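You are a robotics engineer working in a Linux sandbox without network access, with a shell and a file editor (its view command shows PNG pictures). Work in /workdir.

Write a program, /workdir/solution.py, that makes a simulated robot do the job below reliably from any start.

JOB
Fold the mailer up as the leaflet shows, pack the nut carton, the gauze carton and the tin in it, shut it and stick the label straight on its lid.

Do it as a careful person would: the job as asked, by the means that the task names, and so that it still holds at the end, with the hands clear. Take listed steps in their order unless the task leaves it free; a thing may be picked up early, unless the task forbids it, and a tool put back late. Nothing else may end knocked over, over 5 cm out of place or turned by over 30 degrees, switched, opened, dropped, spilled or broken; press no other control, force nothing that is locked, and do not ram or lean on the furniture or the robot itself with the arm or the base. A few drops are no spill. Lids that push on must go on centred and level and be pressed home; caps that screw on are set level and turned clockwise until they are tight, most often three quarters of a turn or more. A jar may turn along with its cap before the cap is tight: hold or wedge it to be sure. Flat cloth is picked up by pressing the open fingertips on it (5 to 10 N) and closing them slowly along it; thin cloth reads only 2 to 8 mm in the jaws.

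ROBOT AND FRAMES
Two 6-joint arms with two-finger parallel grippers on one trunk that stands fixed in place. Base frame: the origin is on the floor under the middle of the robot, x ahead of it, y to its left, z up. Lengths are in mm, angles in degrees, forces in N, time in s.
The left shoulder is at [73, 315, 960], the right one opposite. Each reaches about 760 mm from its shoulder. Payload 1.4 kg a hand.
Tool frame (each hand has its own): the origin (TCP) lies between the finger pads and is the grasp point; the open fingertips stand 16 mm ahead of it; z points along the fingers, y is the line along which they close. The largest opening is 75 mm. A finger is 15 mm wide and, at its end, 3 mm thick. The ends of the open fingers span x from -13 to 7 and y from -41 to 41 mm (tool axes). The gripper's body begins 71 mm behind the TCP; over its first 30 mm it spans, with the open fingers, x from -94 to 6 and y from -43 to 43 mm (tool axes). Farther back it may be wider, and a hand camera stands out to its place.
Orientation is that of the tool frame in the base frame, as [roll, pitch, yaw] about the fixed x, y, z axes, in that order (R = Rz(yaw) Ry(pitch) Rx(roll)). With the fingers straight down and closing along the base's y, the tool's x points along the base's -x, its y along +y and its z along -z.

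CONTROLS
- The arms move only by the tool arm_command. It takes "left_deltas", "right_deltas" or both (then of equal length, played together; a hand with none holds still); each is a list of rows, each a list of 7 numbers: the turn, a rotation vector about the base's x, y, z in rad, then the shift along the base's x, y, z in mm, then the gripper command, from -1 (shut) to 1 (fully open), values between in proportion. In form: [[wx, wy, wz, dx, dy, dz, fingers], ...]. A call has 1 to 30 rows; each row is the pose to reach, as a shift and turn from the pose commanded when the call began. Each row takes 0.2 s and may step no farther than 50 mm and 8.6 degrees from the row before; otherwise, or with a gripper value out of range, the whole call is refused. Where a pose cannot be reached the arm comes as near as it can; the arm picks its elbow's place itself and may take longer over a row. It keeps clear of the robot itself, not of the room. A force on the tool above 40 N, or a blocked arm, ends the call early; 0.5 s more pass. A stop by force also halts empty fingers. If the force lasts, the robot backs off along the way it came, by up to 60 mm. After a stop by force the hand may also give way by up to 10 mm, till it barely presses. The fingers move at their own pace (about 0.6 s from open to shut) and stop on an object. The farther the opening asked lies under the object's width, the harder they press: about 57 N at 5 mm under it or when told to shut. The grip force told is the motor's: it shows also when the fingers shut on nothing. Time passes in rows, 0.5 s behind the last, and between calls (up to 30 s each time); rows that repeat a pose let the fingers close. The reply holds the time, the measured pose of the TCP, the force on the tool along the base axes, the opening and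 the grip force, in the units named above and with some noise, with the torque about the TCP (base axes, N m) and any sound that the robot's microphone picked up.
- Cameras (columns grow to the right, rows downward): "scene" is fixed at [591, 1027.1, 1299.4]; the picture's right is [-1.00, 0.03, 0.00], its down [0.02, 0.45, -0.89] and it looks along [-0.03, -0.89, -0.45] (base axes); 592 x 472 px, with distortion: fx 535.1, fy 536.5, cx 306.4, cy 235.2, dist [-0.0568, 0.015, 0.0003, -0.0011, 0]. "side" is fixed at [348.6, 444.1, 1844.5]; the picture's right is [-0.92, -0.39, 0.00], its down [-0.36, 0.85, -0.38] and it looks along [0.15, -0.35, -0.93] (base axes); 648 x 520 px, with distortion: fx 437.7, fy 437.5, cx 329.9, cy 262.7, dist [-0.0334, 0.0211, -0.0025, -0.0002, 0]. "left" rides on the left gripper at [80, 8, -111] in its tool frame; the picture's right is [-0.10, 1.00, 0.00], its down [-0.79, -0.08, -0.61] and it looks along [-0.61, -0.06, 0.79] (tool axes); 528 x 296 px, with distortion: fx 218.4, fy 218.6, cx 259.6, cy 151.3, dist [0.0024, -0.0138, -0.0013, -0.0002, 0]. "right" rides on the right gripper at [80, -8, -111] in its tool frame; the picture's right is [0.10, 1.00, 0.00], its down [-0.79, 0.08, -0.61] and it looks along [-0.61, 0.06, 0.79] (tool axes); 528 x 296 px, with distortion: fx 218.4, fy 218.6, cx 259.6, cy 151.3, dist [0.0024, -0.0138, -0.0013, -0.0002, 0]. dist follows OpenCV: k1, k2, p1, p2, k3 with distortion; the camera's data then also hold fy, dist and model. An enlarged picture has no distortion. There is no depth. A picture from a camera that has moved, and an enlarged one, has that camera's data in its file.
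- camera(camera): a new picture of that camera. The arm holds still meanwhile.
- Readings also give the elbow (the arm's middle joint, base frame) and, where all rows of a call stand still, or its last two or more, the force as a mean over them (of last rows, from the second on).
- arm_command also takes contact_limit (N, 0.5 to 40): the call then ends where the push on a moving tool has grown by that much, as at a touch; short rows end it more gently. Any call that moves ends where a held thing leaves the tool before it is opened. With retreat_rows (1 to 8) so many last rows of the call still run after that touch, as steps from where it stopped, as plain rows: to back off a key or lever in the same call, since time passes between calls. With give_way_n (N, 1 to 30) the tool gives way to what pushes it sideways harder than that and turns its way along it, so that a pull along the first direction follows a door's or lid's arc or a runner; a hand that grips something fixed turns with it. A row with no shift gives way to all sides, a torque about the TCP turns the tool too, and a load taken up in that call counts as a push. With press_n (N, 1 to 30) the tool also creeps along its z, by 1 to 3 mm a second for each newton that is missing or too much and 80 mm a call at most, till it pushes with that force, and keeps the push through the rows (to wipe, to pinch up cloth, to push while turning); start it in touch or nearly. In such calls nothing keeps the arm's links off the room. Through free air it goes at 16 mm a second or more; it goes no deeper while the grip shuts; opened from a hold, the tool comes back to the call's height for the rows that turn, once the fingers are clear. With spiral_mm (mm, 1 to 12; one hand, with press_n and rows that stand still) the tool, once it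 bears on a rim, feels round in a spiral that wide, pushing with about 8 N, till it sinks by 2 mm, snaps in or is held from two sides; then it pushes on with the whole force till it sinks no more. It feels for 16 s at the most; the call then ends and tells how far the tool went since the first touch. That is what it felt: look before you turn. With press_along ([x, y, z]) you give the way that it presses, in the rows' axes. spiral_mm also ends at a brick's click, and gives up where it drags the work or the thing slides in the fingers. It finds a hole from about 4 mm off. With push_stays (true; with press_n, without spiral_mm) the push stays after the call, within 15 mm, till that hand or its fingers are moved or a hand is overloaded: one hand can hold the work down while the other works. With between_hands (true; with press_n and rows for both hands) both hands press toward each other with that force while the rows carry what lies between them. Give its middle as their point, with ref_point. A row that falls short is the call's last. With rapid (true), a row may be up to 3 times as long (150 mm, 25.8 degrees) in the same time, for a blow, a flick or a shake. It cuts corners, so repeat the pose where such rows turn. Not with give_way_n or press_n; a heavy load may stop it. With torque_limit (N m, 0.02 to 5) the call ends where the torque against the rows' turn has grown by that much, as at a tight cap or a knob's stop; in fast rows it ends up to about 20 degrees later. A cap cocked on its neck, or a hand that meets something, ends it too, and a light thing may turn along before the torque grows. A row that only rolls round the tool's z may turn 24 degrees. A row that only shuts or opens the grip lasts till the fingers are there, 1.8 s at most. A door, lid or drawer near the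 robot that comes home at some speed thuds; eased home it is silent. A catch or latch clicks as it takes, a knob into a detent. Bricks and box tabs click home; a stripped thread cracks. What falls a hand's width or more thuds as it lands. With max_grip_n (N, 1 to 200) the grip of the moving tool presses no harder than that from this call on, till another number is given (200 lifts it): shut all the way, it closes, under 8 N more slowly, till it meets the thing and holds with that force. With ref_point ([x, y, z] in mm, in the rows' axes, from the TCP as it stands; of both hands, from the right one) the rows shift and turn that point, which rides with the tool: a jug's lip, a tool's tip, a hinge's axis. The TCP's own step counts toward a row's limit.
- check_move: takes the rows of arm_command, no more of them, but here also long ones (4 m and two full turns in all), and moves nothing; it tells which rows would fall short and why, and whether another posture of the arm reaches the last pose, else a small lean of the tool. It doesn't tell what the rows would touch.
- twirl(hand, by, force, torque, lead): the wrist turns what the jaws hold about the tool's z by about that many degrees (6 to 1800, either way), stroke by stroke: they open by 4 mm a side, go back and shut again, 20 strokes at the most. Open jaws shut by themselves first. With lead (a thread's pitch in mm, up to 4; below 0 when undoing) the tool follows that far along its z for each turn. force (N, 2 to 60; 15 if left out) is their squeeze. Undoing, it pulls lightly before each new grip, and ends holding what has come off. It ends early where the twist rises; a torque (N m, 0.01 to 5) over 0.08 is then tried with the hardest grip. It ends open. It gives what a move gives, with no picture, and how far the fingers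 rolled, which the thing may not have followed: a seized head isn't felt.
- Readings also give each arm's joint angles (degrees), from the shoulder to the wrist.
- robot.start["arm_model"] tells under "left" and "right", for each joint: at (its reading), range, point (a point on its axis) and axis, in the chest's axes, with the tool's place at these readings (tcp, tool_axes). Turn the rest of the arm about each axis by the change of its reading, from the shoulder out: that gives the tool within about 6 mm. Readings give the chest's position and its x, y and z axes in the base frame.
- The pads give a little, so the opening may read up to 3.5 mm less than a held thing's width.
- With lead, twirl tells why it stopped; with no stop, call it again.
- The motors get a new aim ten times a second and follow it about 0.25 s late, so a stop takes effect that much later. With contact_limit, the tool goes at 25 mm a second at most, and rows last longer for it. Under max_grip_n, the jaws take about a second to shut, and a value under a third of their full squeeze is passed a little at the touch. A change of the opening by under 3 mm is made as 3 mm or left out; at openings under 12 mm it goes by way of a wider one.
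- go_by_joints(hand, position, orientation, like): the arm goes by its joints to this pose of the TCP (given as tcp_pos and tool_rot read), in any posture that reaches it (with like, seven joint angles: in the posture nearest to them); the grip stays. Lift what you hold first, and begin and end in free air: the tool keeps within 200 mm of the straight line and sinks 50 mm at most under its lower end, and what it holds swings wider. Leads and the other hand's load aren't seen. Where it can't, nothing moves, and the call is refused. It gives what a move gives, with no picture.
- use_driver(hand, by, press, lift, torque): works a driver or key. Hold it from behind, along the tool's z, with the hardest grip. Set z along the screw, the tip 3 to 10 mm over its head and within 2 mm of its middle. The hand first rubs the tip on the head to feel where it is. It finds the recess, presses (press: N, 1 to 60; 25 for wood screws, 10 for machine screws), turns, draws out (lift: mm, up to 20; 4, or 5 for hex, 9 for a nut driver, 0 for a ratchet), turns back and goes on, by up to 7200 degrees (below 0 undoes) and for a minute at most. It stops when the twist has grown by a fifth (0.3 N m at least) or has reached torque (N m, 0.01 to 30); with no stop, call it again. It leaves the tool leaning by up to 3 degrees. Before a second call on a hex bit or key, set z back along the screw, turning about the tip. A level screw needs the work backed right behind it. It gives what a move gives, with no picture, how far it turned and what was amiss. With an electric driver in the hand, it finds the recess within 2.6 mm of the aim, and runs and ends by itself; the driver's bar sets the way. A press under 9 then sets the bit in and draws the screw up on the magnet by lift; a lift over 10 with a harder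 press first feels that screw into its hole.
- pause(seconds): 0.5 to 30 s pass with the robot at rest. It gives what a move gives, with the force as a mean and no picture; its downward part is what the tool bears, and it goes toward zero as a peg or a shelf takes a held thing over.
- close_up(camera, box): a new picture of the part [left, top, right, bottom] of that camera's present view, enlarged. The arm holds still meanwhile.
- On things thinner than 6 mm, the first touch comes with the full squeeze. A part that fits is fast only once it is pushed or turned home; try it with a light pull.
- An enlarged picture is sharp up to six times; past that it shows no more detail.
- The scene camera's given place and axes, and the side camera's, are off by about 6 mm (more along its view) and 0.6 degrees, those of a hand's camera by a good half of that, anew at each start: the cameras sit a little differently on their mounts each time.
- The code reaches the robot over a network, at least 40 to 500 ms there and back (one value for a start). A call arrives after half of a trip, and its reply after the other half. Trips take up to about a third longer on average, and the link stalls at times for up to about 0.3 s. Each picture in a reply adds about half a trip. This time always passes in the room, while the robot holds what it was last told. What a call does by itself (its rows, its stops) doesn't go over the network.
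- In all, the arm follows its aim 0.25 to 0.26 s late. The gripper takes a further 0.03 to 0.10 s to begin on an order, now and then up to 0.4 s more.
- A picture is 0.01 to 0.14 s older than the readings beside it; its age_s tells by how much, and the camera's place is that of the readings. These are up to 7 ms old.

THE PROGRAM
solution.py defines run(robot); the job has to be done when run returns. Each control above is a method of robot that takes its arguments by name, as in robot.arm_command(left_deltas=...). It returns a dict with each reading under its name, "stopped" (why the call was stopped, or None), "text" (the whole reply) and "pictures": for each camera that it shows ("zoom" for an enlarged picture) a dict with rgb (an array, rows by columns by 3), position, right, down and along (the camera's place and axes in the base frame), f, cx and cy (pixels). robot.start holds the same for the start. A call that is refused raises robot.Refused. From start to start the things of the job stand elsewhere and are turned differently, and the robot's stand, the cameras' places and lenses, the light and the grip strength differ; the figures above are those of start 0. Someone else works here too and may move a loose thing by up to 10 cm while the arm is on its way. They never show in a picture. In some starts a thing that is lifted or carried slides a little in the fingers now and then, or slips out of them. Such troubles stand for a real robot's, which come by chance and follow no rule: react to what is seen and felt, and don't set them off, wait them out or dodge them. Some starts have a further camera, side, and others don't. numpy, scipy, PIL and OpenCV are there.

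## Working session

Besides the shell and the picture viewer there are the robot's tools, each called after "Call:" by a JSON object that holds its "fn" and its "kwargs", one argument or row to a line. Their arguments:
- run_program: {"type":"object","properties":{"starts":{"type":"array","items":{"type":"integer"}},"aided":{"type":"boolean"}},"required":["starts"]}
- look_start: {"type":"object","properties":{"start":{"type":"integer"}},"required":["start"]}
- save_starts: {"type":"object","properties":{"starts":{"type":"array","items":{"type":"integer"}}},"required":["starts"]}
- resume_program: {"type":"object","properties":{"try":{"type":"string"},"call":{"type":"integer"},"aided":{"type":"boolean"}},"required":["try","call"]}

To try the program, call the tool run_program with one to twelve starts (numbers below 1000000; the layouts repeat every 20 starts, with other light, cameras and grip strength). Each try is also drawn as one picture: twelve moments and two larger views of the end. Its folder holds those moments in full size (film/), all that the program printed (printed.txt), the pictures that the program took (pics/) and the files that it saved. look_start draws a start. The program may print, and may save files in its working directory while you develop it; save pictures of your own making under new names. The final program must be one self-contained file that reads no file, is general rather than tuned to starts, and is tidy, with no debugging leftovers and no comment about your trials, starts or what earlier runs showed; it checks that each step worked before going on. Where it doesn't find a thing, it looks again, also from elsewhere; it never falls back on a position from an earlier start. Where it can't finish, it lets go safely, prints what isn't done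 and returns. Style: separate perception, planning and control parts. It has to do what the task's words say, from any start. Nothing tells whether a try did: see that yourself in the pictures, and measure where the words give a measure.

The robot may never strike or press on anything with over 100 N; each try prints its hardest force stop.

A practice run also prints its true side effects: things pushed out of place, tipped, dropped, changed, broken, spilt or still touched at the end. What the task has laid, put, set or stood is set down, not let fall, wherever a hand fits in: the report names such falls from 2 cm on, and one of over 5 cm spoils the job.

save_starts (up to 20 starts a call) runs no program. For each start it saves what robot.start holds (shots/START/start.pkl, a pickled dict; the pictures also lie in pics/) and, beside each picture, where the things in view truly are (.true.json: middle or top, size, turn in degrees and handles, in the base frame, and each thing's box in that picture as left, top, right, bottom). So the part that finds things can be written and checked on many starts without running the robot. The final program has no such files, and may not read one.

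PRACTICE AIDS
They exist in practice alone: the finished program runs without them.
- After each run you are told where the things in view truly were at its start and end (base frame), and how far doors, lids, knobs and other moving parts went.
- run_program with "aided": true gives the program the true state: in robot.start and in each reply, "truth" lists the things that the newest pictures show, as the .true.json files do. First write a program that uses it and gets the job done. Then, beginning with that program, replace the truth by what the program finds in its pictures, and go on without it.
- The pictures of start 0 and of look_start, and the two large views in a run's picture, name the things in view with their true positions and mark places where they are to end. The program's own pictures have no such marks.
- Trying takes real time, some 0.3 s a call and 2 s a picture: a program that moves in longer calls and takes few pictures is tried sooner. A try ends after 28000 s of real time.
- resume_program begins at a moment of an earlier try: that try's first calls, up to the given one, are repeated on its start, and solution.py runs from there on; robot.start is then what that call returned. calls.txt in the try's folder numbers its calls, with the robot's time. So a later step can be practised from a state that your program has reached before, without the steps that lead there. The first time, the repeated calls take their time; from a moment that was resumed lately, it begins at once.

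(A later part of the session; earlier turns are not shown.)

```bash
cd /workdir; cat src/plan.py
```

```text
BEAM_FRONT, BEAM_TOP = 166.0, 862.0
HAND_MARGINS = vec(*[0, 2, 5, 7] * 2, 8, 8, 10, 8, 8)
DRAG_PRESS, PRY_GAP, GRIP_DEPTH = 4.0, 66.0, 20.0
ACROSS = {'L': -1, 'R': 1}
OTHER = {'left': 'right', 'right': 'left'}


class Failed(Exception):
    """A step could not be done."""


class Goal:
    """A true tool pose to pass through: the opening there, a force to push with, the folds expected by then and the
    panels that the fingers are meant to touch; alone, if the other hand has left by then."""

    def __init__(self, pose, gap=None, push=(0, 0, 0), folds=None, touch=(), alone=False):
        self.pose, self.gap, self.push = pose, gap, vec(*push)
        self.folds, self.touch, self.alone = folds or {}, touch, alone


def thinned(points, cell):
    return points[np.unique(np.round(points / cell).astype(int), axis=0, return_index=True)[1]]


def filled(solid, cell):
    """Points spread through a convex solid."""
    size = np.linalg.norm(np.ptp(solid, axis=0))
    shares = np.linspace(0, 1, int(size / cell) + 2)[:, None, None, None]
    return thinned((solid[:, None] * shares + solid[None] * (1 - shares)).reshape(-1, 3), cell)


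class Shape:
    """Convex solids that move together."""

    def __init__(self, solids, cell):
        planes = [np.unique(ConvexHull(s).equations.round(4), axis=0) for s in solids]
        self.solids, self.planes = solids, np.vstack(planes)
        self.first = np.cumsum([0] + [len(p) for p in planes[:-1]])
        self.points = thinned(np.vstack([filled(s, cell) for s in solids]), cell)
        self.low, self.high = self.points.min(0) - 50, self.points.max(0) + 50

    def distances(self, pose, cloud):
        """From each solid to the nearest point of the cloud, 50 mm at most."""
        local = apply(inverse(pose), cloud)
        local = local[((local > self.low) & (local < self.high)).all(1)]
        if not len(local):
            return np.full(len(self.first), 50.0)
        heights = self.planes[:, :3] @ local.T + self.planes[:, 3:]
        return np.minimum([part.max(0).min() for part in np.split(heights, self.first[1:])], 50)


@lru_cache(None)
def hand_shape(hand, gap):
    return Shape(hand_solids(hand, gap), 12)


FINGER_POINTS = np.vstack([filled(hand_solids('left', 0)[k], 1.5) for k in (0, 1, 4, 5)])
ARM_SHAPES = [(link, Shape([solid], 25)) for link, solid in ARM_SOLIDS]


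def _panel_points():
    grid = np.mgrid[-240:241:8, -128:297:8].reshape(2, -1).T
    points = {}
    for index, name in enumerate(PANELS):
        flat = np.vstack([grid[off_outline(name, grid) < 0], EDGE_POINT[EDGE_PANEL == index]])
        points[name] = np.column_stack([flat, np.full(len(flat), CARD / 2)])
    return points


PANEL_POINTS = _panel_points()


def foremost(R, direction, gap=0.0):
    """The point of the fingertips (tool frame) that leads when the tool, turned by R, goes this way."""
    corners = np.array([(x, k * (gap / 2 + y), 16) for x in (-3, 6) for y in (0, 2) for k in (-1, 1)])
    weights = np.exp(2 * corners @ (R.T @ unit(direction)))
    return weights @ corners / weights.sum()


def placed(R, point, part=TIP):
    """The tool pose that brings this part of the tool to a point."""
    return frame(R, point - R @ part)


def fan(R, leans=(0,), swings=(0,), twists=(0,), weights=(1, 1, 1)):
    """Orientations round R, each with a cost: leant about its x, swung about the closing line, twisted about the
    fingers; and each of them also half a turn round."""
    out = []
    for angles in product(leans, swings, twists):
        turned = R @ rot((1, 0, 0), angles[0]) @ rot((0, 1, 0), angles[1]) @ rot(UP, angles[2])
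        cost = np.dot(weights, np.square(angles)) / 900
        out += [(cost, turned), (cost, turned * (-1, -1, 1))]
    return out


def facing(z, y):
    """Tool orientation with the fingers along z, closing along y."""
    return aim(z, np.cross(y, z))


def elbow_room(shape, frames, arms):
    return min(shape.distances(frames[6], arms).min() - 20,
               *(part.distances(frames[link], arms)[0] - 15 for link, part in ARM_SHAPES[1:]))


class Planner:
    """Finds hand orientations and ways that are in reach and clear of everything."""

    def __init__(self, world):
        self.world, self.things = world, {}
        self.random = np.random.default_rng(0)

    def mailer_cloud(self, folds=None, panels=PANELS):
        frames = self.world.panels(**(folds or {}))
        cloud = np.vstack([np.zeros((0, 3))] + [apply(frames[name], PANEL_POINTS[name]) for name in panels])
        return cloud[cloud[:, 2] > TABLE + 4]

    def commanded(self, hand, q, push):
        """The joint angles that the robot is told, and checks for collisions with itself."""
        return q - self.world.x[self.world.at[hand]][:6] + (strain(hand, q, push) if push is not None and push.any() else 0)

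    def arm_cloud(self, hand, pose, gap, push=None):
        points, q = hand_shape(hand, round(gap)).points, joints_for(hand, pose)
        if q is None:
            return apply(pose, points)
        parts = []
        for frames in link_frames(hand, q), link_frames(hand, self.commanded(hand, q, push)):
            parts += [apply(frames[6], points)] + [apply(frames[link], shape.points) for link, shape in ARM_SHAPES]
        return thinned(np.vstack(parts), 12)

    def swept(self, hand, goals):
        return thinned(np.vstack([self.arm_cloud(hand, g.pose, g.gap, g.push) for g in goals]), 12)

    def room(self, folds=None, without=()):
        return np.vstack([self.mailer_cloud(folds, [p for p in PANELS if p not in without]), *self.things.values()])

    def joint_room(self, hand, q, push=None):
        """How many degrees the tightest joint has left while it pushes."""
        both = np.array([self.commanded(hand, q, None), self.commanded(hand, q, push)])
        return min((both - LIMITS[:, 0]).min(), (LIMITS[:, 1] - both).min(), both[:, 2].min() - 25) - 3

    def clearance(self, hand, q, gap, room, arms, tips=None):
        """What is left over the margins round the arm. Fingertips may touch unless they are given a margin."""
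        frames, shape = link_frames(hand, q), hand_shape(hand, round(gap))
        heights = np.array([(solid @ frames[6][2, :3]).min() for solid in shape.solids]) + frames[6][2, 3] - TABLE - CARD
        left = np.minimum(shape.distances(frames[6], room), heights)
        if tips is None:
            left[[0, 4]] = 50
        left = (left - np.maximum(HAND_MARGINS, tips or 0)).min()
        own = np.vstack([apply(frames[6], shape.points)] + [apply(frames[k], s.points) for k, s in ARM_SHAPES[1:]])
        left = min(left, np.maximum(own[:, 0] - BEAM_FRONT, own[:, 2] - BEAM_TOP).min() - 8)
        for link, part in ARM_SHAPES:
            left = min(left, part.distances(frames[link], room[::4] if link > 1 else own[:len(shape.points)])[0] - 15)
        return min(left, elbow_room(shape, frames, arms))

    def rate(self, hand, goals, arms, rooms, limit=np.inf):
        """What these goals cost for want of room; infinite if they are out of reach, collide or cost over the limit."""
        joints = [joints_for(hand, g.pose) for g in goals]
        if not goals or any(q is None or self.joint_room(hand, q) < 0 for q in joints):
            return np.inf
        slack = min(self.joint_room(hand, q, g.push) for q, g in zip(joints, goals))
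        cost, tight = np.inf if slack < 0 else max(0, 1 - slack / 8) ** 2, 0.0
        for q, goal in sorted(zip(joints, goals), key=lambda _: self.random.random()):
            if cost + tight >= limit:
                return np.inf
            key = (*goal.folds.items(), *goal.touch)
            if key not in rooms:
                rooms[key] = self.room(goal.folds, goal.touch), self.mailer_cloud(goal.folds, goal.touch)
            room, touched = rooms[key]
            touched = touched[(touched - goal.pose[:3, 3]) @ goal.pose[:3, 2] < -38]
            left = self.clearance(hand, q, goal.gap, np.vstack([room, touched]), arms[:0] if goal.alone else arms)
            if goal.push.any():
                told = link_frames(hand, self.commanded(hand, q, goal.push))
                left = min(left, elbow_room(hand_shape(hand, round(goal.gap)), told, arms))
            tight = max(tight, np.inf if left < 0 else 2 * max(0, 1 - left / 8) ** 2)
        return cost + tight

    def choose(self, hand, options, path, arms=np.zeros((0, 3))):
        """Of options (cost, *arguments), the one whose path(*arguments) is cheapest, counting want of room. Returns its
        cost and its goals. A list of paths is gone through in turn, the options being orientations."""
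        if isinstance(path, list):
            return self.chain(hand, options, path, arms)
        rooms, best = {}, (np.inf, None)
        for cost, *arguments in sorted(options, key=lambda option: option[0]):
            if cost >= best[0]:
                break
            goals = path(*arguments)
            cost += self.rate(hand, goals, arms, rooms, best[0] - cost)
            if cost < best[0]:
                best = cost, goals
        if best[1] is None:
            raise Failed(f'no clear pose for the {hand} hand')
        return best

    def chain(self, hand, turns, stages, arms):
        """Best-first search for an orientation at each stage that differs little from the one before."""
        flat, order = np.array([R.ravel() for _, R in turns]), count()
        todo = sorted((cost, next(order), 0, i, [], False) for i, (cost, _) in enumerate(turns))
        rooms, rated, passed = {}, set(), 0
        while todo and passed < 1500:
            cost, _, stage, i, goals, known = heappop(todo)
            if known and stage == len(stages) - 1:
                return cost / len(stages) + 1, goals
            if known:
                passed += 1
                angles = np.degrees(np.arccos(np.clip((flat @ flat[i] - 1) / 2, -1, 1)))
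                for k in np.flatnonzero(angles < 19):
                    heappush(todo, (cost + turns[k][0] + (angles[k] / 25) ** 2 - 1, next(order), stage + 1, k, goals, False))
            elif (stage, i) not in rated:
                rated.add((stage, i))
                more = stages[stage](turns[i][1])
                cost += self.rate(hand, more, arms, rooms)
                if cost < np.inf:
                    heappush(todo, (cost, next(order), stage, i, goals + more, True))
        raise Failed(f'the {hand} hand gets no farther than stage {max(rated)[0]} of its stroke')

    def route(self, hand, start, end, gap, arms):
        """Joint angles along a clear way between two poses."""
        room, a, b = self.room(), joints_for(hand, start), joints_for(hand, end)
        if a is None or b is None:
            raise Failed(f'the {hand} hand cannot get there')
        ends = [(q, min(0.0, self.clearance(hand, q, gap, room, arms, 14) - 1)) for q in (a, b)]

        def steps(p, q):
            return np.linspace(p, q, int(np.abs((q - p) * (1, 1, 1, .6, .5, .3)).max() / 1.5) + 2)[1:]

        def clear(p, q):
            for s in self.random.permutation(steps(p, q)):
                allowed = min(0.0, *(short * (1 - np.abs(s - e).max() / 25) for e, short in ends))
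                if self.clearance(hand, s, gap, room, arms, 14) < allowed:
                    return False
            return True

        def beside(pose, spread):
            shift = self.random.uniform(0, spread) * UP - self.random.uniform(0, spread) * pose[:3, 2]
            turn = rot_of(self.random.normal(0, spread / 500, 3))
            q = joints_for(hand, frame(turn @ pose[:3, :3], pose[:3, 3] + shift + self.random.normal(0, spread / 3, 3)))
            return q if q is not None and self.joint_room(hand, q) > 0 else None

        trees, way = ([[a]], [[b]]), [a, b] if clear(a, b) else None
        for attempt in range(400):
            if way:
                break
            mine, theirs = trees[attempt % 2], trees[1 - attempt % 2]
            branch = mine[self.random.integers(len(mine))]
            q = beside(link_frames(hand, branch[-1])[6], self.random.uniform(30, 130))
            if q is not None and clear(branch[-1], q):
                mine.append(branch + [q])
                meet = min(theirs, key=lambda other: np.abs(other[-1] - q).sum())
                if clear(q, meet[-1]):
                    way = (mine[-1] + meet[::-1])[::-1 if attempt % 2 else 1]
        if not way:
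            raise Failed(f'no clear way for the {hand} hand')
        for i in range(len(way) - 2, 0, -1):
            if clear(way[i - 1], way[i + 1]):
                del way[i]
        return [s for p, q in zip(way, way[1:]) for s in steps(p, q)[::-2][::-1]]


def viewing(hand, target, bearing, dip, distance):
    """The hand's camera looks at a point, from about this far, along about this bearing and dip."""
    def path(turn, steeper, farther, off):
        along = rot(UP, bearing + turn) @ rot((0, 1, 0), dip + steeper)[:, 0]
        right = unit(np.cross(UP, along))
        axes = rot(right, off - 16) @ np.column_stack([right, np.cross(along, right), along])
        return [Goal(frame(axes, target - along * (distance + farther)) @ inverse(MOUNTS[hand]), 0)]
    changes = product(range(-40, 41, 10), range(-18, 19, 6), (-50, 0, 50), (-6, 0, 6))
    return [(np.square(np.divide(c, (25, 15, 70, 15))).sum(), *c) for c in changes], path


def dragging(hand, places, table_edge):
    """The shut fingertips bear on the flat blank, to the hand's side of its middle, and go with it through places."""
    spots = np.vstack([p[off_outline(name, p) < -18] for name, p in PANEL_POINTS.items()])
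    tracks = np.array([apply(place, spots) for place in places])
    middle = tracks.mean((0, 1))
    wanted = (min(middle[0], 420), middle[1] + 100 * SIDE[hand], middle[2])
    track = tracks[:, np.argmin(np.linalg.norm(tracks - wanted, axis=2).mean(0) +
                                1000 * (tracks[..., 0].min(0) < table_edge + 35))] + CARD / 2 * UP
    ways = np.diff(track, axis=0)
    ways /= np.linalg.norm(ways, axis=1)[:, None] + 2

    def path(R):
        part = foremost(R, -UP)
        goals = [Goal(placed(R, track[0] + up * UP, part), 0) for up in (35, 6, -1)]
        goals += [Goal(placed(R, p, part), 0, DRAG_PRESS * (0.5 * way - UP)) for p, way in zip(track, [0 * UP, *ways])]
        return goals + [Goal(placed(R, track[-1] + 35 * UP, part), 0)]
    ahead = unit((track.mean(0) - BASE[hand]) * (1, 1, 0))
    return fan(aim(0.3 * ahead - UP, -ahead), (-10, 0, 10), range(-24, 25, 8), weights=(2, 2, 0)), path


def edge_track(world, creases, panel, edge, inward, angles):
    """For each angle of these creases: the folds, where a point of the panel's edge is, and the way into the panel."""
    for angle in angles:
        folds = dict.fromkeys(creases, angle)
        F = world.panels(**folds)[panel]
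        yield folds, apply(F, (*edge, 0)), F[:3, :3] @ unit((*inward, 0))


def rear_pad(R, ahead, gap, depth):
    """A point on the pad that faces ahead, this far from the finger's end."""
    return vec(foremost(R, -UP, gap)[0], np.sign(-R[:, 1] @ ahead) * gap / 2, TIP[2] - depth)


def prying(world, creases, panel, edge, inward, force, angle):
    """One finger's pad lies flush on the cut edge of a flat panel, carries it up by friction and sets it down again."""
    angles = angle * vec(0, .2, .5, .75, 1)
    arc = list(edge_track(world, creases, panel, edge, inward, angles))
    _, start, ahead = arc[0]

    def path(R):
        pad = rear_pad(R, ahead, PRY_GAP, 0.5)
        goals = [Goal(placed(R, start - back * ahead + up * UP, pad), PRY_GAP) for back, up in ((12, 45), (9, 10), (7, 0))]
        goals += [Goal(placed(rot(np.cross(UP, ahead), 0.6 * a) @ R, p, pad), PRY_GAP, force * way - 4 * UP * (a == 0), folds)
                  for a, (folds, p, way) in zip(angles, arc)]
        return goals
    return fan(facing(0.1 * ahead - UP, ahead), swings=range(-32, 33, 8), weights=(0, 3, 0)), path


def taking(world, creases, panel, edge, inward, force, angle, states):
    """One finger reaches under a slightly raised edge and lifts it until the panel lies between the open fingers, which
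    then shut and carry it through these states."""
    now = world.folds[creases[0]]
    shares = np.linspace(0, 1, 7)
    arc = list(edge_track(world, creases, panel, edge, inward, now + shares * (angle - now)))
    start, ahead = arc[0][1], unit(arc[0][2] * (1, 1, 0))
    face = np.cross(arc[-1][2], np.cross(UP, ahead))
    under = np.clip(start[2] - TABLE, 3, GRIP_DEPTH)

    def path(R):
        pad = rear_pad(R, ahead, PRY_GAP, under)
        goals = [Goal(placed(R, start - back * ahead + up * UP, pad), PRY_GAP) for back, up in ((20, 50), (12, 10), (9, 0))]
        end = facing(R[:, 2] - (R[:, 2] @ face) * face, np.sign(R[:, 1] @ face) * face)
        for s, (folds, p, way) in zip(shares, arc):
            pad[2] = TIP[2] - under - (GRIP_DEPTH - under) * max(0, 2 * s - 1)
            push = force * min(1, 2 - 2 * s) * unit(way + ahead)
            goals.append(Goal(placed(blend(frame(R), frame(end), s)[:3, :3], p, pad), PRY_GAP, push, folds))
        grip = placed(end, p + CARD / 2 * face, pad * (1, 0, 1))
        return goals + [Goal(pose, 0, folds=state, touch=(panel,), alone=state is not folds)
                        for pose, state in zip(carrying(world, grip, panel, [folds] + states), [folds] + states)]
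    return fan(facing(0.33 * ahead - UP, ahead), (-4, 0, 4), range(-32, 33, 8), weights=(9, 3, 0)), path


def carrying(world, pose, panel, states):
    """The poses of a tool that grips a panel while the mailer goes through these states, from the first on."""
    frames = [world.panels(**folds)[panel] for folds in states]
    return [F @ inverse(frames[0]) @ pose for F in frames]


def behind(F, panel, edge, inward, depth, R, finger=0):
    """The tool pose in which the shut fingers (or the one on this side), reaching this far past an edge, just touch the
    panel's outer face; None if they stand too steeply to it."""
    slant = np.arcsin(max(0, -F[:3, 2] @ R[:, 2]))
    for share in (1, .75, .5) if slant < np.radians(48) else ():
        pose = placed(R, apply(F, (*(edge + share * depth * np.cos(slant) * unit(inward)), 0)), foremost(R, F[:3, 2]))
        local = apply(inverse(F) @ pose, FINGER_POINTS[FINGER_POINTS[:, 1] * finger >= 0])
        pose[:3, 3] -= local[off_outline(panel, local) <= 0, 2].max(initial=0) * F[:3, 2]
        if above_table(pose) is pose:
            return pose


def above_table(pose):
    short = TABLE + 2.5 - apply(pose, foremost(pose[:3, :3], -UP))[2]
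    return frame(p=short * UP) @ pose if short > 0 else pose


def leaving(goal, F, inward, depth, room):
    """Two goals that take the fingers off a panel's outer face and out from behind it."""
    away = unit(-F[:3, 2] - 2 * max(F[2, 2], 0) * F[:3, :2] @ unit(inward))
    near = above_table(frame(p=room * away) @ goal.pose)
    return [Goal(pose, 0, folds=goal.folds) for pose in (near, frame(p=8 * away - (depth + 25) * near[:3, 2]) @ near)]


def sweeping(world, crease, panel, edge, inward, depth, angle, moment, turns, standoff=lambda angle: 50):
    """The shut fingers push on a panel's outer face, take it round its crease and ease it back. The standoff tells how
    far their tips may be from the panel when it is their flank that bears on its edge."""
    now = world.folds[crease]
    lever = (edge + depth * unit(inward) - PANELS[crease][1]) @ PANELS[crease][2]
    arc = [(a, min(1, (a - now) / 35)) for a in np.linspace(now, angle, int((angle - now) / 15) + 2)]
    arc += [(a, 0) for a in np.linspace(angle, max(now, 0.6 * angle), 4)[1:]]
    arc = [(a, share * moment / lever, world.panels(tilt=0, **{crease: a})[panel]) for a, share in arc]

    def stage(i, R):
        a, force, F = arc[i]
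        goal = Goal(behind(F, panel, edge, inward, depth, R), 0, force * F[:3, 2], {'tilt': 0, crease: a}, (panel,))
        if goal.pose is None or -F[:3, 2] @ R[:, 2] > 0.65:
            return []
        if -apply(inverse(F) @ goal.pose, foremost(R, F[:3, 2]))[2] > standoff(a):
            return []
        if i == len(arc) - 1:
            return [goal] + leaving(goal, F, inward, depth, 10 + lever / 8)
        return [goal] if i else leaving(goal, F, inward, depth, 10)[::-1] + [goal]
    return turns, [partial(stage, i) for i in range(len(arc))]


GRIPS = {'front': ('front', 42, -92, 35), 'back': ('lid', 50, 200, 45)}


def grasping(world, hand, wall, states):
    """The fingers take a wall from above (the back wall by the lid), on the hand's own side, and carry it through
    these states."""
    panel, x, y, lean = GRIPS[wall]
    F, k = world.panels()[panel], -SIDE[hand]

    def path(R):
        pose, touch = placed(R, apply(F, (k * x, y, CARD / 2))), tuple(carried_by(panel))
        goals = [Goal(pose @ frame(p=-back * UP), 36, touch=touch) for back in (60, 0)]
        poses = carrying(world, pose, panel, [{}] + states)[1:]
        return goals + [Goal(P, 0, folds=folds, touch=touch, alone=True) for P, folds in zip(poses, states)]
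    along = F[:3, :2] @ (-k * np.tan(np.radians(lean)), -np.sign(y))
    return fan(facing(along, F[:3, 2]), swings=range(-15, 16, 5), weights=(0, 5, 0)), path


def earing(world, name, angle):
    """The shut fingertips take an ear round its crease and ease it back."""
    k, m, G, now = ACROSS[name[-1]], 1 if name.startswith('back') else -1, world.ground[:3, :3], world.folds[name]

    def stage(a, force, end, R):
        F = world.panels(**{name: a})[name]
        pose = behind(F, name, (121 * k, 90 * m), (0, -m), 0, R)
        if pose is None or -apply(inverse(F) @ pose, foremost(R, F[:3, 2]))[2] > 8:
            return []
        goal = Goal(pose, 0, force * F[:3, 2], {name: a}, (name,))
        return ([goal] + leaving(goal, F, (0, -m), 30, 14))[::end] if end else [goal]
    stages = [partial(stage, a, min(1.2, (a - now) / 25), -1 if a == now else 0)
              for a in np.linspace(now, angle, int((angle - now) / 15) + 2)]
    stages += [partial(stage, a, 0, int(a == 90)) for a in (130, 110, 90)]
    return fan(facing(G @ (-.4 * k, .2 + .2 * m, -1), G[:, 1]), range(-27, 28, 9), range(-27, 28, 9), range(-84, 85, 12), (.3, .3, .05)), stages


def rolling(world, tag):
    """One finger raises a side flap and rolls its inner wall over and down; then both pinch the double wall."""
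    k, now, G = ACROSS[tag], world.folds['outer' + tag], world.ground
    panel, edge, inward = 'inner' + tag, (k * 233, -10), (-k, 0)
    totals = np.r_[np.linspace(now, 90, int((90 - now) / 13) + 2), np.linspace(105, 250, 11)]

    def stage(total, R):
        folds = {name + tag: np.clip(total - 90 * i, 0, 90) for i, name in enumerate(('outer', 'top', 'inner'))}
        F, across = world.panels(**folds)[panel], k * G[:3, 0] @ R[:, 1]
        pose = behind(F, panel, edge, inward, 25, R, -np.sign(across))
        if pose is None or (total > 200 and abs(across) < 0.99):
            return []
        gap = np.clip(99 - k * apply(inverse(G) @ pose, TIP)[0], 0, 75) if total > 100 else 0
        force = np.interp(total, (now, 45, 90, 120, 150), (0, 1, 1, 3.5, 2))
        goal = Goal(pose @ frame(p=(0, np.sign(across) * gap / 2, 0)), gap, force * F[:3, 2], folds,
                    (*folds, 'front_ear' + tag, 'back_ear' + tag))
        if total == totals[-1]:
            middle = frame(p=G[:3, :3] @ ((k * 84.8, 0, 28) - apply(inverse(G) @ pose, TIP) * (1, 0, 1))) @ pose
            return [goal] + [Goal(middle @ frame(p=-back * UP), 34, folds=dict.fromkeys(folds, 90), touch=goal.touch)
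                             for back in (0, 90)]
        return [goal] if total > now else leaving(goal, F, inward, 25, 20)[::-1] + [goal]
    turns = fan(facing(G[:3, :3] @ (0, .45, -1), G[:3, 0]), range(-45, 46, 9), range(-24, 25, 6), (0,), (.2, .5, 0))
    return turns, [partial(stage, total) for total in totals]


def holding(world, hand, spots, force, states):
    """The shut fingertips press a flat panel on the table, at one of these spots (cost, x, y), while the mailer goes
    through these states."""
    inward, rocked = world.ground[:3, 0] * SIDE[hand], world.panels()['base']
    turns = fan(facing(0.3 * inward - UP, world.ground[:3, 1]), range(-45, 46, 15), range(-36, 37, 12), (-45, 0, 45, 90),
                (.5, .5, .01))

    def path(R, spot):
        p, part = apply(world.ground, (*spot, CARD)), foremost(R, -UP)
        above = p + max(0, apply(rocked, (*spot, 0))[2] - TABLE) * UP
        goals = [Goal(placed(R, above - 30 * R[:, 2], part), 0), Goal(placed(R, above + 6 * UP, part), 0),
                 Goal(placed(R, p - UP, part), 0, folds=states[0])]
        return goals + [Goal(placed(R, p, part), 0, -force * UP, folds) for folds in states]
    return [(cost + more + max(0, R[:, 0] @ inward), R, spot) for cost, R in turns for more, *spot in spots], path
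```

```bash
cd /workdir; cat src/job.py src/dev.py; cat fake.py /tmp/o.py
```

```text
class Job:
    def __init__(self, rig):
        self.rig, self.world = rig, rig.world
        self.planner = Planner(self.world)

    def other_arm(self, hand):
        other = OTHER[hand]
        return self.planner.arm_cloud(other, self.rig.tool(other), self.rig.gap[other], self.rig.push[other])

    def travel(self, hand, goal):
        rig = self.rig
        rig.regain(hand)
        way = self.planner.route(hand, rig.goal[hand], goal.pose, max(goal.gap, rig.gap[hand]), self.other_arm(hand))
        if not rig.move({hand: [Goal(link_frames(hand, q)[6], goal.gap) for q in way]}, speed=45, turn=8):
            raise Failed(f'the {hand} hand was stopped on its way')

    def lookout(self, hand):
        target = self.world.ground[:3, 3] + (10, 0, 70)
        return self.planner.choose(hand, *viewing(hand, target, -60 * SIDE[hand], 40, 400))[1][0]

    def park(self, hand):
        self.travel(hand, Goal(link_frames(hand, (0, 8, 100, 45, 90, 0))[6], 0))

    def look(self):
        for hand in HANDS:
            self.travel(hand, self.lookout(hand))
        self.see([self.rig.picture(hand) for hand in HANDS])

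    def see(self, views):
        return self.world.observe(views)

    def drag(self, places):
        rig = self.rig
        paths = {hand: self.planner.choose(hand, *dragging(hand, places, self.table_edge))[1] for hand in HANDS}
        for hand in HANDS:
            self.travel(hand, paths[hand][0])
        rig.move({hand: path[1:4] for hand, path in paths.items()}, speed=5)
        rig.say('down')
        rig.move({hand: path[4:-1] for hand, path in paths.items()}, speed=10)
        rig.say('dragged')
        rig.move({hand: [Goal(rig.tool(hand)), path[-1]] for hand, path in paths.items()}, speed=10)
        self.world.may_have_slid(10, 5, places[-1])

    def pair(self, hand, options, path, spots, force):
        """Plan a stroke, and a hold for the other hand that keeps clear of it."""
        other, planner = OTHER[hand], self.planner
        away = self.world.ground[:3, 0] * SIDE[other] - UP
        spot = apply(self.world.ground, (*spots[0][1:], CARD))
        kept_free, plans = planner.arm_cloud(other, placed(aim(away, -UP), spot), 0), []
        for extent in (40, 90, 1000):
            try:
                cost, work = planner.choose(hand, options, path, kept_free[np.linalg.norm(kept_free - spot, axis=1) < extent])
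                held = [g for g in work if not g.alone]
                more, hold = planner.choose(other, *holding(self.world, other, spots, force, [g.folds for g in held[::2]]),
                                            planner.swept(hand, held))
            except Failed:
                continue
            plans.append((cost + more, work, hold[:4]))
            if more < 1.5:
                break
        if not plans:
            raise Failed('no room for both hands')
        return min(plans, key=lambda plan: plan[0])[1:]

    def hold(self, hand, hold):
        self.travel(hand, hold[0])
        self.rig.move({hand: hold[1:]}, speed=5)

    def let_go(self, hand, hold):
        self.rig.move({hand: hold[-2::-1]}, speed=10)

    def pry(self, hand, creases, panel, edge, inward, force, angle, spots):
        rig, other = self.rig, OTHER[hand]
        work, hold = self.pair(hand, *prying(self.world, creases, panel, edge, inward, force, angle), spots, 20)
        self.hold(other, hold)
        self.travel(hand, work[0])
        for _ in range(4):
            rig.move({hand: work[1:2]}, speed=10)
            rig.move({hand: work[2:4]}, speed=2)
            rig.move({hand: work[4:]}, speed=3)
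            rig.wait(8)
            self.trace('pry', hand)
            if not rig.met_nothing(hand):
                rig.move({hand: [work[5], Goal(frame(p=-2.5 * work[5].push) @ work[5].pose), work[0]]}, speed=8)
                break
            rig.move({hand: [Goal(frame(p=30 * UP) @ rig.goal[hand]), work[0]]}, speed=12)
        self.let_go(other, hold)

    def take(self, hand, creases, panel, edge, inward, force, angle, spots):
        rig, other = self.rig, OTHER[hand]
        states = [dict(tilt=a, back=max(a, 30), front=angle - a) for a in np.linspace(angle, 0, 4)[1:]]
        states += [dict(tilt=0, back=30, front=a) for a in (85, 108, 85, 64)]
        work, hold = self.pair(hand, *taking(self.world, creases, panel, edge, inward, force, angle, states), spots, 20)
        self.hold(other, hold)
        self.travel(hand, work[0])
        rig.move({hand: work[1:2]}, speed=10)
        rig.move({hand: work[2:10] + [Goal(work[10].pose, CARD), work[10]]}, speed=4, dwell=3, max_grip_n=40)
        rig.wait(6)
        self.trace(f'grip {rig.opening(hand)}', hand)
        for crease in creases:
            self.world.expect(crease, angle)
        self.let_go(other, hold)
        self.park(other)
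        rig.move({hand: [Goal(g.pose, 0, -3 * UP) for g in work[11:-2]]}, speed=5)
        rig.wait(10)
        self.trace('front', hand)
        rig.move({hand: work[-2:] + [Goal(work[-1].pose, 36)]}, speed=5, dwell=3)
        rig.move({hand: [work[-1].pose @ frame(p=-45 * UP)]}, speed=10)
        for name, value in states[-1].items():
            self.world.expect(name, value)

    def crease(self, hand, work, name):
        """Play a stroke that overfolds a crease, with a rest at its peak."""
        rig = self.rig
        top = max(range(len(work)), key=lambda i: work[i].folds.get(name, -90))
        self.travel(hand, work[0])
        for i in range(1, top + 1, 4):
            rig.move({hand: work[i:min(i + 4, top + 1)]}, speed=6)
            self.trace(name, hand)
        rig.wait(10)
        self.trace('peak', hand)
        rig.move({hand: work[top + 1:]}, speed=8)
        self.world.expect(name, 0.59 * work[top].folds[name], 10)

    def plan(self, hand, stroke):
        return self.planner.choose(hand, *stroke, self.other_arm(hand))[1]

    def grasp(self, hand, wall, states):
        rig, work = self.rig, self.plan(hand, grasping(self.world, hand, wall, states))
        self.travel(hand, work[0])
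        rig.move({hand: work[1:2]}, speed=8)
        rig.settle(hand)
        rig.move({hand: [Goal(work[1].pose, 0)]}, dwell=6, max_grip_n=40)
        self.trace(f'grip {rig.opening(hand)}', hand)
        rig.move({hand: [Goal(work[1].pose, 0, -8 * UP), Goal(work[2].pose, 0, -8 * UP)]}, speed=4, turn=3)
        self.world.expect(wall, states[0][wall], 2)

    def release(self, hand, back=70):
        rig = self.rig
        rig.move({hand: [rig.tool(hand), Goal(rig.tool(hand), 36)]}, dwell=4)
        rig.move({hand: [rig.goal[hand] @ frame(p=-back * UP)]}, speed=10)

    def shift(self, hand, place):
        """Carry the gripped mailer to this place."""
        rig, start = self.rig, self.world.ground
        poses = [blend(start, place, s) @ inverse(start) @ rig.goal[hand] for s in np.linspace(0, 1, 5)]
        rig.move({hand: [frame(p=6 * UP) @ P for P in poses] + [poses[-1], Goal(poses[-1], 0, -8 * UP)]}, speed=10)
        self.world.may_have_slid(4, 2, place)

    def ear(self, hand, name, angle):
        self.crease(hand, self.plan(hand, earing(self.world, name, angle)), name)

    def tip(self, hand, tag, angle):
        rig = self.rig
        poses = carrying(self.world, rig.goal[hand], 'base', [{'roll': a * ACROSS[tag]} for a in np.linspace(0, angle, 6)])
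        rig.move({hand: [Goal(P, 0, -1.5 * UP) for P in poses]}, speed=6)
        rig.wait(10)
        self.trace('tip', hand)
        rig.move({hand: poses[::-1] + [Goal(poses[0], 0, -8 * UP)]}, speed=6)
        self.world.expect('outer' + tag, 0.48 * angle, 5)

    def roll(self, hand, tag):
        rig, work = self.rig, self.plan(hand, rolling(self.world, tag))
        self.travel(hand, work[0])
        for i in range(1, len(work) - 1, 4):
            rig.move({hand: work[i:min(i + 4, len(work) - 1)]}, speed=5)
            self.trace('roll', hand)
        rig.sounds.clear()
        for gap, force in (9.3, 10), (8.3, 16), (7.5, 25):
            rig.grip(hand, gap)
            self.trace(f'pinch {rig.opening(hand)}', hand)
            any(rig.move({hand: [Goal(work[-2].pose, gap, -force * UP)]}, dwell=4) for _ in range(3))
            self.trace(f'press {rig.opening(hand)}', hand)
            if rig.sounds.count('click') >= 2:
                break
            rig.move({hand: [Goal(work[-2].pose, 16)]}, dwell=3)
        rig.move({hand: [Goal(work[-2].pose, 16)]}, dwell=3)
        for name in work[-1].folds:
            self.world.expect(name, 90, 3)


# ---- development helpers (not in the final program)
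import pickle, base64, zlib, time
np.set_printoptions(suppress=True, precision=1, linewidth=200)
SHORT={'front wall':'front','back wall':'back','lid':'lid','tuck flap':'tuck'}
for _s,_t in (('left','L'),('right','R')):
    for _a,_b in (('front ear','front_ear'),('back ear','back_ear'),('outer wall','outer'),('wall top','top'),('inner wall','inner'),('lid wing','wing')): SHORT[_s+' '+_a]=_b+_t
def abbr(n): return n.replace('front_ear','fe').replace('back_ear','be').replace('outer','o').replace('inner','i').replace('wing','w').replace('top','t').replace('front','F').replace('back','B')
class DevRig(Rig):
    known={};shots=[];truth={};fresh={};log=[];ncall=0
    def after_call(s):
        Rig.after_call(s)
        for l in s.reply['text'].split('\n'):
            if l and not l.startswith(('left_','right_','time','chest')) and 'allow a turn' not in l: print('   !',l.replace('approached as far as the arm can','').replace('; the commanded pose is now the measured one','')[:130]);DevRig.ncall+=1;assert s.ncall<16,'too many warnings'
        s.note(s.reply)
        with open('log.pkl','ab') as f: pickle.dump({h:(s.joints(h),joints_for(h,s.aimed[h]),s.heading[h],s.force(h),s.reply[h+'_torque'],s.push[h]) for h in HANDS if h not in s.adrift},f)
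    def note(s,r):
        DevRig.fresh={}
        for t in r.get('truth',[]):
            s.truth[t['name']]=t
            if 'now' in t: DevRig.fresh[SHORT[t['name'][7:]]]=DevRig.known[SHORT[t['name'][7:]]]=t['now']
    def say(s,tag,hands=HANDS):
        Mi=inverse(s.world.ground);t=f"{tag:8s}"
        for h in hands:
            part=foremost(s.goal[h][:3,:3],-UP,s.gap[h]);p=apply(Mi@s.tool(h),part);c=apply(Mi@s.goal[h],part)
            t+=f" {h[0]}{p} e{c-p} F{(Mi[:3,:3]@s.force(h)).round()}"
        m=s.truth.get('mailer')
        if m: t+=f" M{apply(Mi,m['centre']).round()} {wrap(m['yaw']-s.world.x[5]):.0f} {m['tilt']} "+' '.join(f'{abbr(n)}={a:.0f}' for n,a in s.fresh.items() if abs(a)>1.5)
        print(' '.join(t.split()).replace('[ ','['))
    def keep(s,v,overlay=False,tag=''):
        im=v.rgb.copy()
        if overlay:
            _,px,_,_,seen=s.world.edges_in(v,s.world.panels())
            for p in px[seen]: cv2.circle(im,(int(round(p[0])),int(round(p[1]))),1,(255,0,0),-1)
        k=min(400/im.shape[1],300/im.shape[0]);im=cv2.resize(im,None,fx=k,fy=k,interpolation=cv2.INTER_AREA)
        o=np.zeros((300,400,3),np.uint8);o[:im.shape[0],:im.shape[1]]=im[:300,:400];cv2.putText(o,f'{len(s.shots)} {tag}',(3,14),0,.5,(255,255,0));s.shots.append(o)
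        ims=s.shots[(len(s.shots)-1)//16*16:];ims=ims+[o*0]*(-len(ims)%4)
        cv2.imwrite(f'mont{(len(s.shots)-1)//16}.jpg',np.vstack([np.hstack(ims[i:i+4]) for i in range(0,len(ims),4)])[...,::-1])
    def snap(s,cam='scene',at=(0,0,60),w=200,tag=''):
        if cam in HANDS: v=s.picture(cam)
        else:
            c=apply(s.world.ground,at);R=s.cameras[cam].pose[:3,:3]
            v=s.picture(cam,[c+w*(R[:,0]+.75*R[:,1])*k for k in (-1,1)])
        s.keep(v,tag=tag);s.record([v],tag);return v
    def record(s,views,tag):
        d=dict(tag=tag,x=s.world.x.copy(),cov=s.world.cov.astype(float),fresh=dict(s.fresh),mailer=s.truth.get('mailer'),mounts=MOUNTS,
          views=[dict(camera=v.camera,post={h:(p.q,p.heading,p.gap) for h,p in v.postures.items()},pic=dict(rgb=cv2.imencode('.png',v.rgb)[1],right=v.given[:3,0],down=v.given[:3,1],along=v.given[:3,2],position=v.given[:3,3],f=v.f[0],fy=v.f[1],cx=v.centre[0],cy=v.centre[1],dist=v.dist)) for v in views])
        with open('views.pkl','ab') as f: pickle.dump(d,f)
    def checkpoint(s,name,extra=None):
        s.reply=s.robot.pause(seconds=0.5);s.note(s.reply)
        d={k:getattr(s,k) for k in s.__dict__ if k not in ('robot','world','reply','cameras','wait')}
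        cams={n:dict(rgb=v.rgb.shape,right=v.given[:3,0],down=v.given[:3,1],along=v.given[:3,2],position=v.given[:3,3],f=v.f[0],fy=v.f[1],cx=v.centre[0],cy=v.centre[1],dist=v.dist) for n,v in s.cameras.items()}
        pickle.dump(dict(rig=d,world=s.world.__dict__,cams=cams,mounts=MOUNTS,extra=extra),open(f'ck_{name}_{s.reply["time_s"]}.pkl','wb'))
def restore(robot,blob):
    d=pickle.loads(zlib.decompress(base64.b64decode(blob)))
    w=World();w.__dict__.update(d['world']);MOUNTS.update(d['mounts'])
    r=DevRig.__new__(DevRig);r.__dict__.update(d['rig']);r.robot=robot;r.world=w;r.reply=robot.start;r.note(robot.start)
    r.cameras={n:View(dict(c,rgb=np.zeros(c['rgb'],np.uint8)),n,r.postures()) for n,c in d['cams'].items()}
    r.extra=d['extra'];r.__dict__.setdefault('adrift',set())
    return w,r
def at(w,p,R,tip=TIP): return w.ground@frame(R,np.asarray(p,float)-R@tip)
class DevJob(Job):
    off=vec(4,0)
    def trace(s,tag,hand): s.rig.say(tag,[hand])
    def pair(s,hand,*a):
        t=time.time();work,hold=Job.pair(s,hand,*a);G=inverse(s.world.ground)
        A,B,C=G@work[2].pose,G@hold[-1].pose,G@work[-6].pose
        print(f'plan {time.time()-t:.0f}s work z',A[:3,2],'x',A[:3,0],'->',C[:3,2],C[:3,0],'hold',apply(B,TIP).round(),'z',B[:3,2],'x',B[:3,0]);return work,hold
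    def plan(s,hand,stroke,*a):
        t=time.time();work=Job.plan(s,hand,stroke,*a);G=inverse(s.world.ground)
        print(f'plan {time.time()-t:.0f}s',*[f'z{(G@g.pose)[:3,2]} x{(G@g.pose)[:3,0]} g{g.gap:.0f}' for g in (work[1],work[-min(len(work)-1,6)])]);return work
    def see(s,views):
        r,w=s.rig,s.world;m=r.truth['mailer'];stale=''.join(' ?'+abbr(k) for k in CREASES if k not in r.fresh)
        got=dict(r.fresh)
        r.record(views,'look');r.say('look',[])
        d=54.1*(1-np.cos(np.radians(m['tilt'])))*rot(UP,m['yaw'])[:2,1]
        w.x[[0,1,5]]=*(m['centre'][:2]+s.off-d),m['yaw'];w.may_have_slid(1,1)
        for k in CREASES: w.expect(k,None,max(2,w.doubt(k)))
        for k,v in dict(got,tilt=m['tilt']).items(): w.expect(k,v,1)
        w.observe(views);print('   saw',w.x[[0,1,5]],' '.join(f'{abbr(n)}={a:.0f}' for n,a in w.folds.items() if abs(a)>1.5))
        r.keep(views[0],True)
_choose=Planner.choose
def _why(s,hand,options,path,arms=np.zeros((0,3)),**k):
    try: return _choose(s,hand,options,path,arms,**k)
    except Failed as e:
        if isinstance(path,list):
            print('  ',e,len(path));k=int(str(e).split()[-4])
            for st in path[max(0,k-1):k+1]:
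                A=inverse(s.world.ground)@_why(s,hand,options,st,arms)[1][0].pose;print('   alone z',A[:3,2],'x',A[:3,0],apply(A,TIP))
            raise
        rows=[];E=np.zeros((0,3));rooms={}
        for o in [options[i] for i in s.random.permutation(len(options))[:400]]:
            row=[]
            for g in path(*o[1:]):
                q=joints_for(hand,g.pose);key=str((g.folds,g.touch))
                if key not in rooms: rooms[key]=s.room(g.folds,g.touch)
                row.append([-99,0,0,0] if q is None else [s.joint_room(hand,q,g.push),s.clearance(hand,q,g.gap,E,E),s.clearance(hand,q,g.gap,rooms[key],E),s.clearance(hand,q,g.gap,E,arms)])
            if not row: continue
            row=np.array(row);rows.append((np.minimum(row.min(0),0)[[0,2,3]].sum(),row,path(*o[1:])))
        for sc,row,gs in sorted(rows,key=lambda r:-r[0])[:2]:
            g=gs[row[:,0].argmin()];A=inverse(s.world.ground)@g.pose
            print('  why',hand,'z',A[:3,2],'x',A[:3,0],'[joint,self,room,arms]',row.min(0).round(),'at',row.argmin(0),'of',len(row),'q',joints_for(hand,g.pose))
            g=gs[row[:,2].argmin()];d={n:hand_shape(hand,round(g.gap)).distances(g.pose,s.mailer_cloud(g.folds,[n]))-HAND_MARGINS for n in PANELS if n not in g.touch}
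            print('     gap',round(g.gap),{n:(int(v.argmin()),round(v.min())) for n,v in d.items() if v.min()<2})
        raise
Planner.choose=_why

def guarded(f):
    def g(robot):
        import traceback
        try: f(robot)
        except Exception as e: print('EXC',repr(e),[(t.name,t.lineno) for t in traceback.extract_tb(e.__traceback__)][1:])
    return g
def load(f):
    o=[];f=open(f,'rb')
    while 1:
        try:o.append(pickle.load(f))
        except EOFError: return o
def reload(d):
    MOUNTS.update(d['mounts']);w=World();w.x,w.cov=d['x'].copy(),d['cov'].copy()
    vs=[View(dict(v['pic'],rgb=cv2.imdecode(v['pic']['rgb'],1)),v['camera'],{h:Posture(h,*p) for h,p in v['post'].items()}) for v in d['views']]
    for v in vs: v.pose=w.camera_pose(v);v.mask=w.robot_mask(v)
    return w,vs
def sheet(ims,name='/tmp/m.jpg',cols=3,size=(528,296)):
    ims=[cv2.resize(i,size,interpolation=cv2.INTER_AREA) for i in ims];ims+=[ims[0]*0]*(-len(ims)%cols)
    cv2.imwrite(name,np.vstack([np.hstack(ims[i:i+cols]) for i in range(0,len(ims),cols)])[...,::-1])
"""dry run of solution.py against a kinematic stand-in: catches code and planning errors.  python3 fake.py"""
import sys,time,numpy as np
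import solution as S
from solution import *
class Fake:
    Refused=RuntimeError
    def __init__(s):
        d=pickle.loads(zlib.decompress(base64.b64decode(S.CK)));s.P=dict(d['rig']['aimed']);s.g=dict(d['rig']['gap']);s.cams=d['cams'];s.t=0;s.n=0;s.start=s.rep()
    def rep(s):
        r=dict(stopped=None,text='',time_s=round(s.t,1))
        for h in HANDS: r.update({h+'_tcp_pos':s.P[h][:3,3],h+'_tool_rot':Rotation.from_matrix(s.P[h][:3,:3]).as_euler('xyz',degrees=True),h+'_joint angles':np.insert(joints_for(h,s.P[h]),2,0),h+'_finger_gap':s.g[h],h+'_ft_force':[0,0,0],h+'_torque':[0,0,0],h+'_finger_force':0})
        return r
    def arm_command(s,**k):
        s.n+=1
        for h in HANDS:
            if h+'_deltas' in k: d=k[h+'_deltas'][-1];n=len(k[h+'_deltas']);s.P[h]=frame(rot_of(d[:3])@s.P[h][:3,:3],s.P[h][:3,3]+d[3:6]);s.g[h]=(d[6]+1)*37.5
        s.t+=.2*n+.7;return s.rep()
    def pause(s,seconds): s.t+=seconds;return s.rep()
    def camera(s,camera,box=None): p=dict(s.cams[camera],rgb=np.zeros(s.cams[camera]['rgb'],np.uint8));return dict(pictures={camera:p,'zoom':p})
    close_up=camera
import os;os.makedirs('/tmp/fake',exist_ok=True);os.chdir('/tmp/fake');os.system('rm -f *')
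DevJob.see=lambda s,*a,**k:None;DevRig.say=DevJob.trace=lambda *a,**k:None
Rig.met_nothing=lambda *a:False
f=Fake();t=time.time();S.run(f);print('calls',f.n,'sim',f.t,'cpu',time.time()-t)
from lib import *
import glob
exec(open('/tmp/f.py').read())
def offline(run,ck,place=None,**folds):
    d=pickle.load(open(glob.glob(f'runs/{run}*/ck_{ck}_*')[0],'rb'));w=World();w.__dict__.update(d['world']);MOUNTS.update(d['mounts'])
    if place: w.x[[0,1,5]]=place
    for k,v in folds.items(): w.expect(k,v)
    class J: world=w;planner=Planner(w)
    return w,J
```

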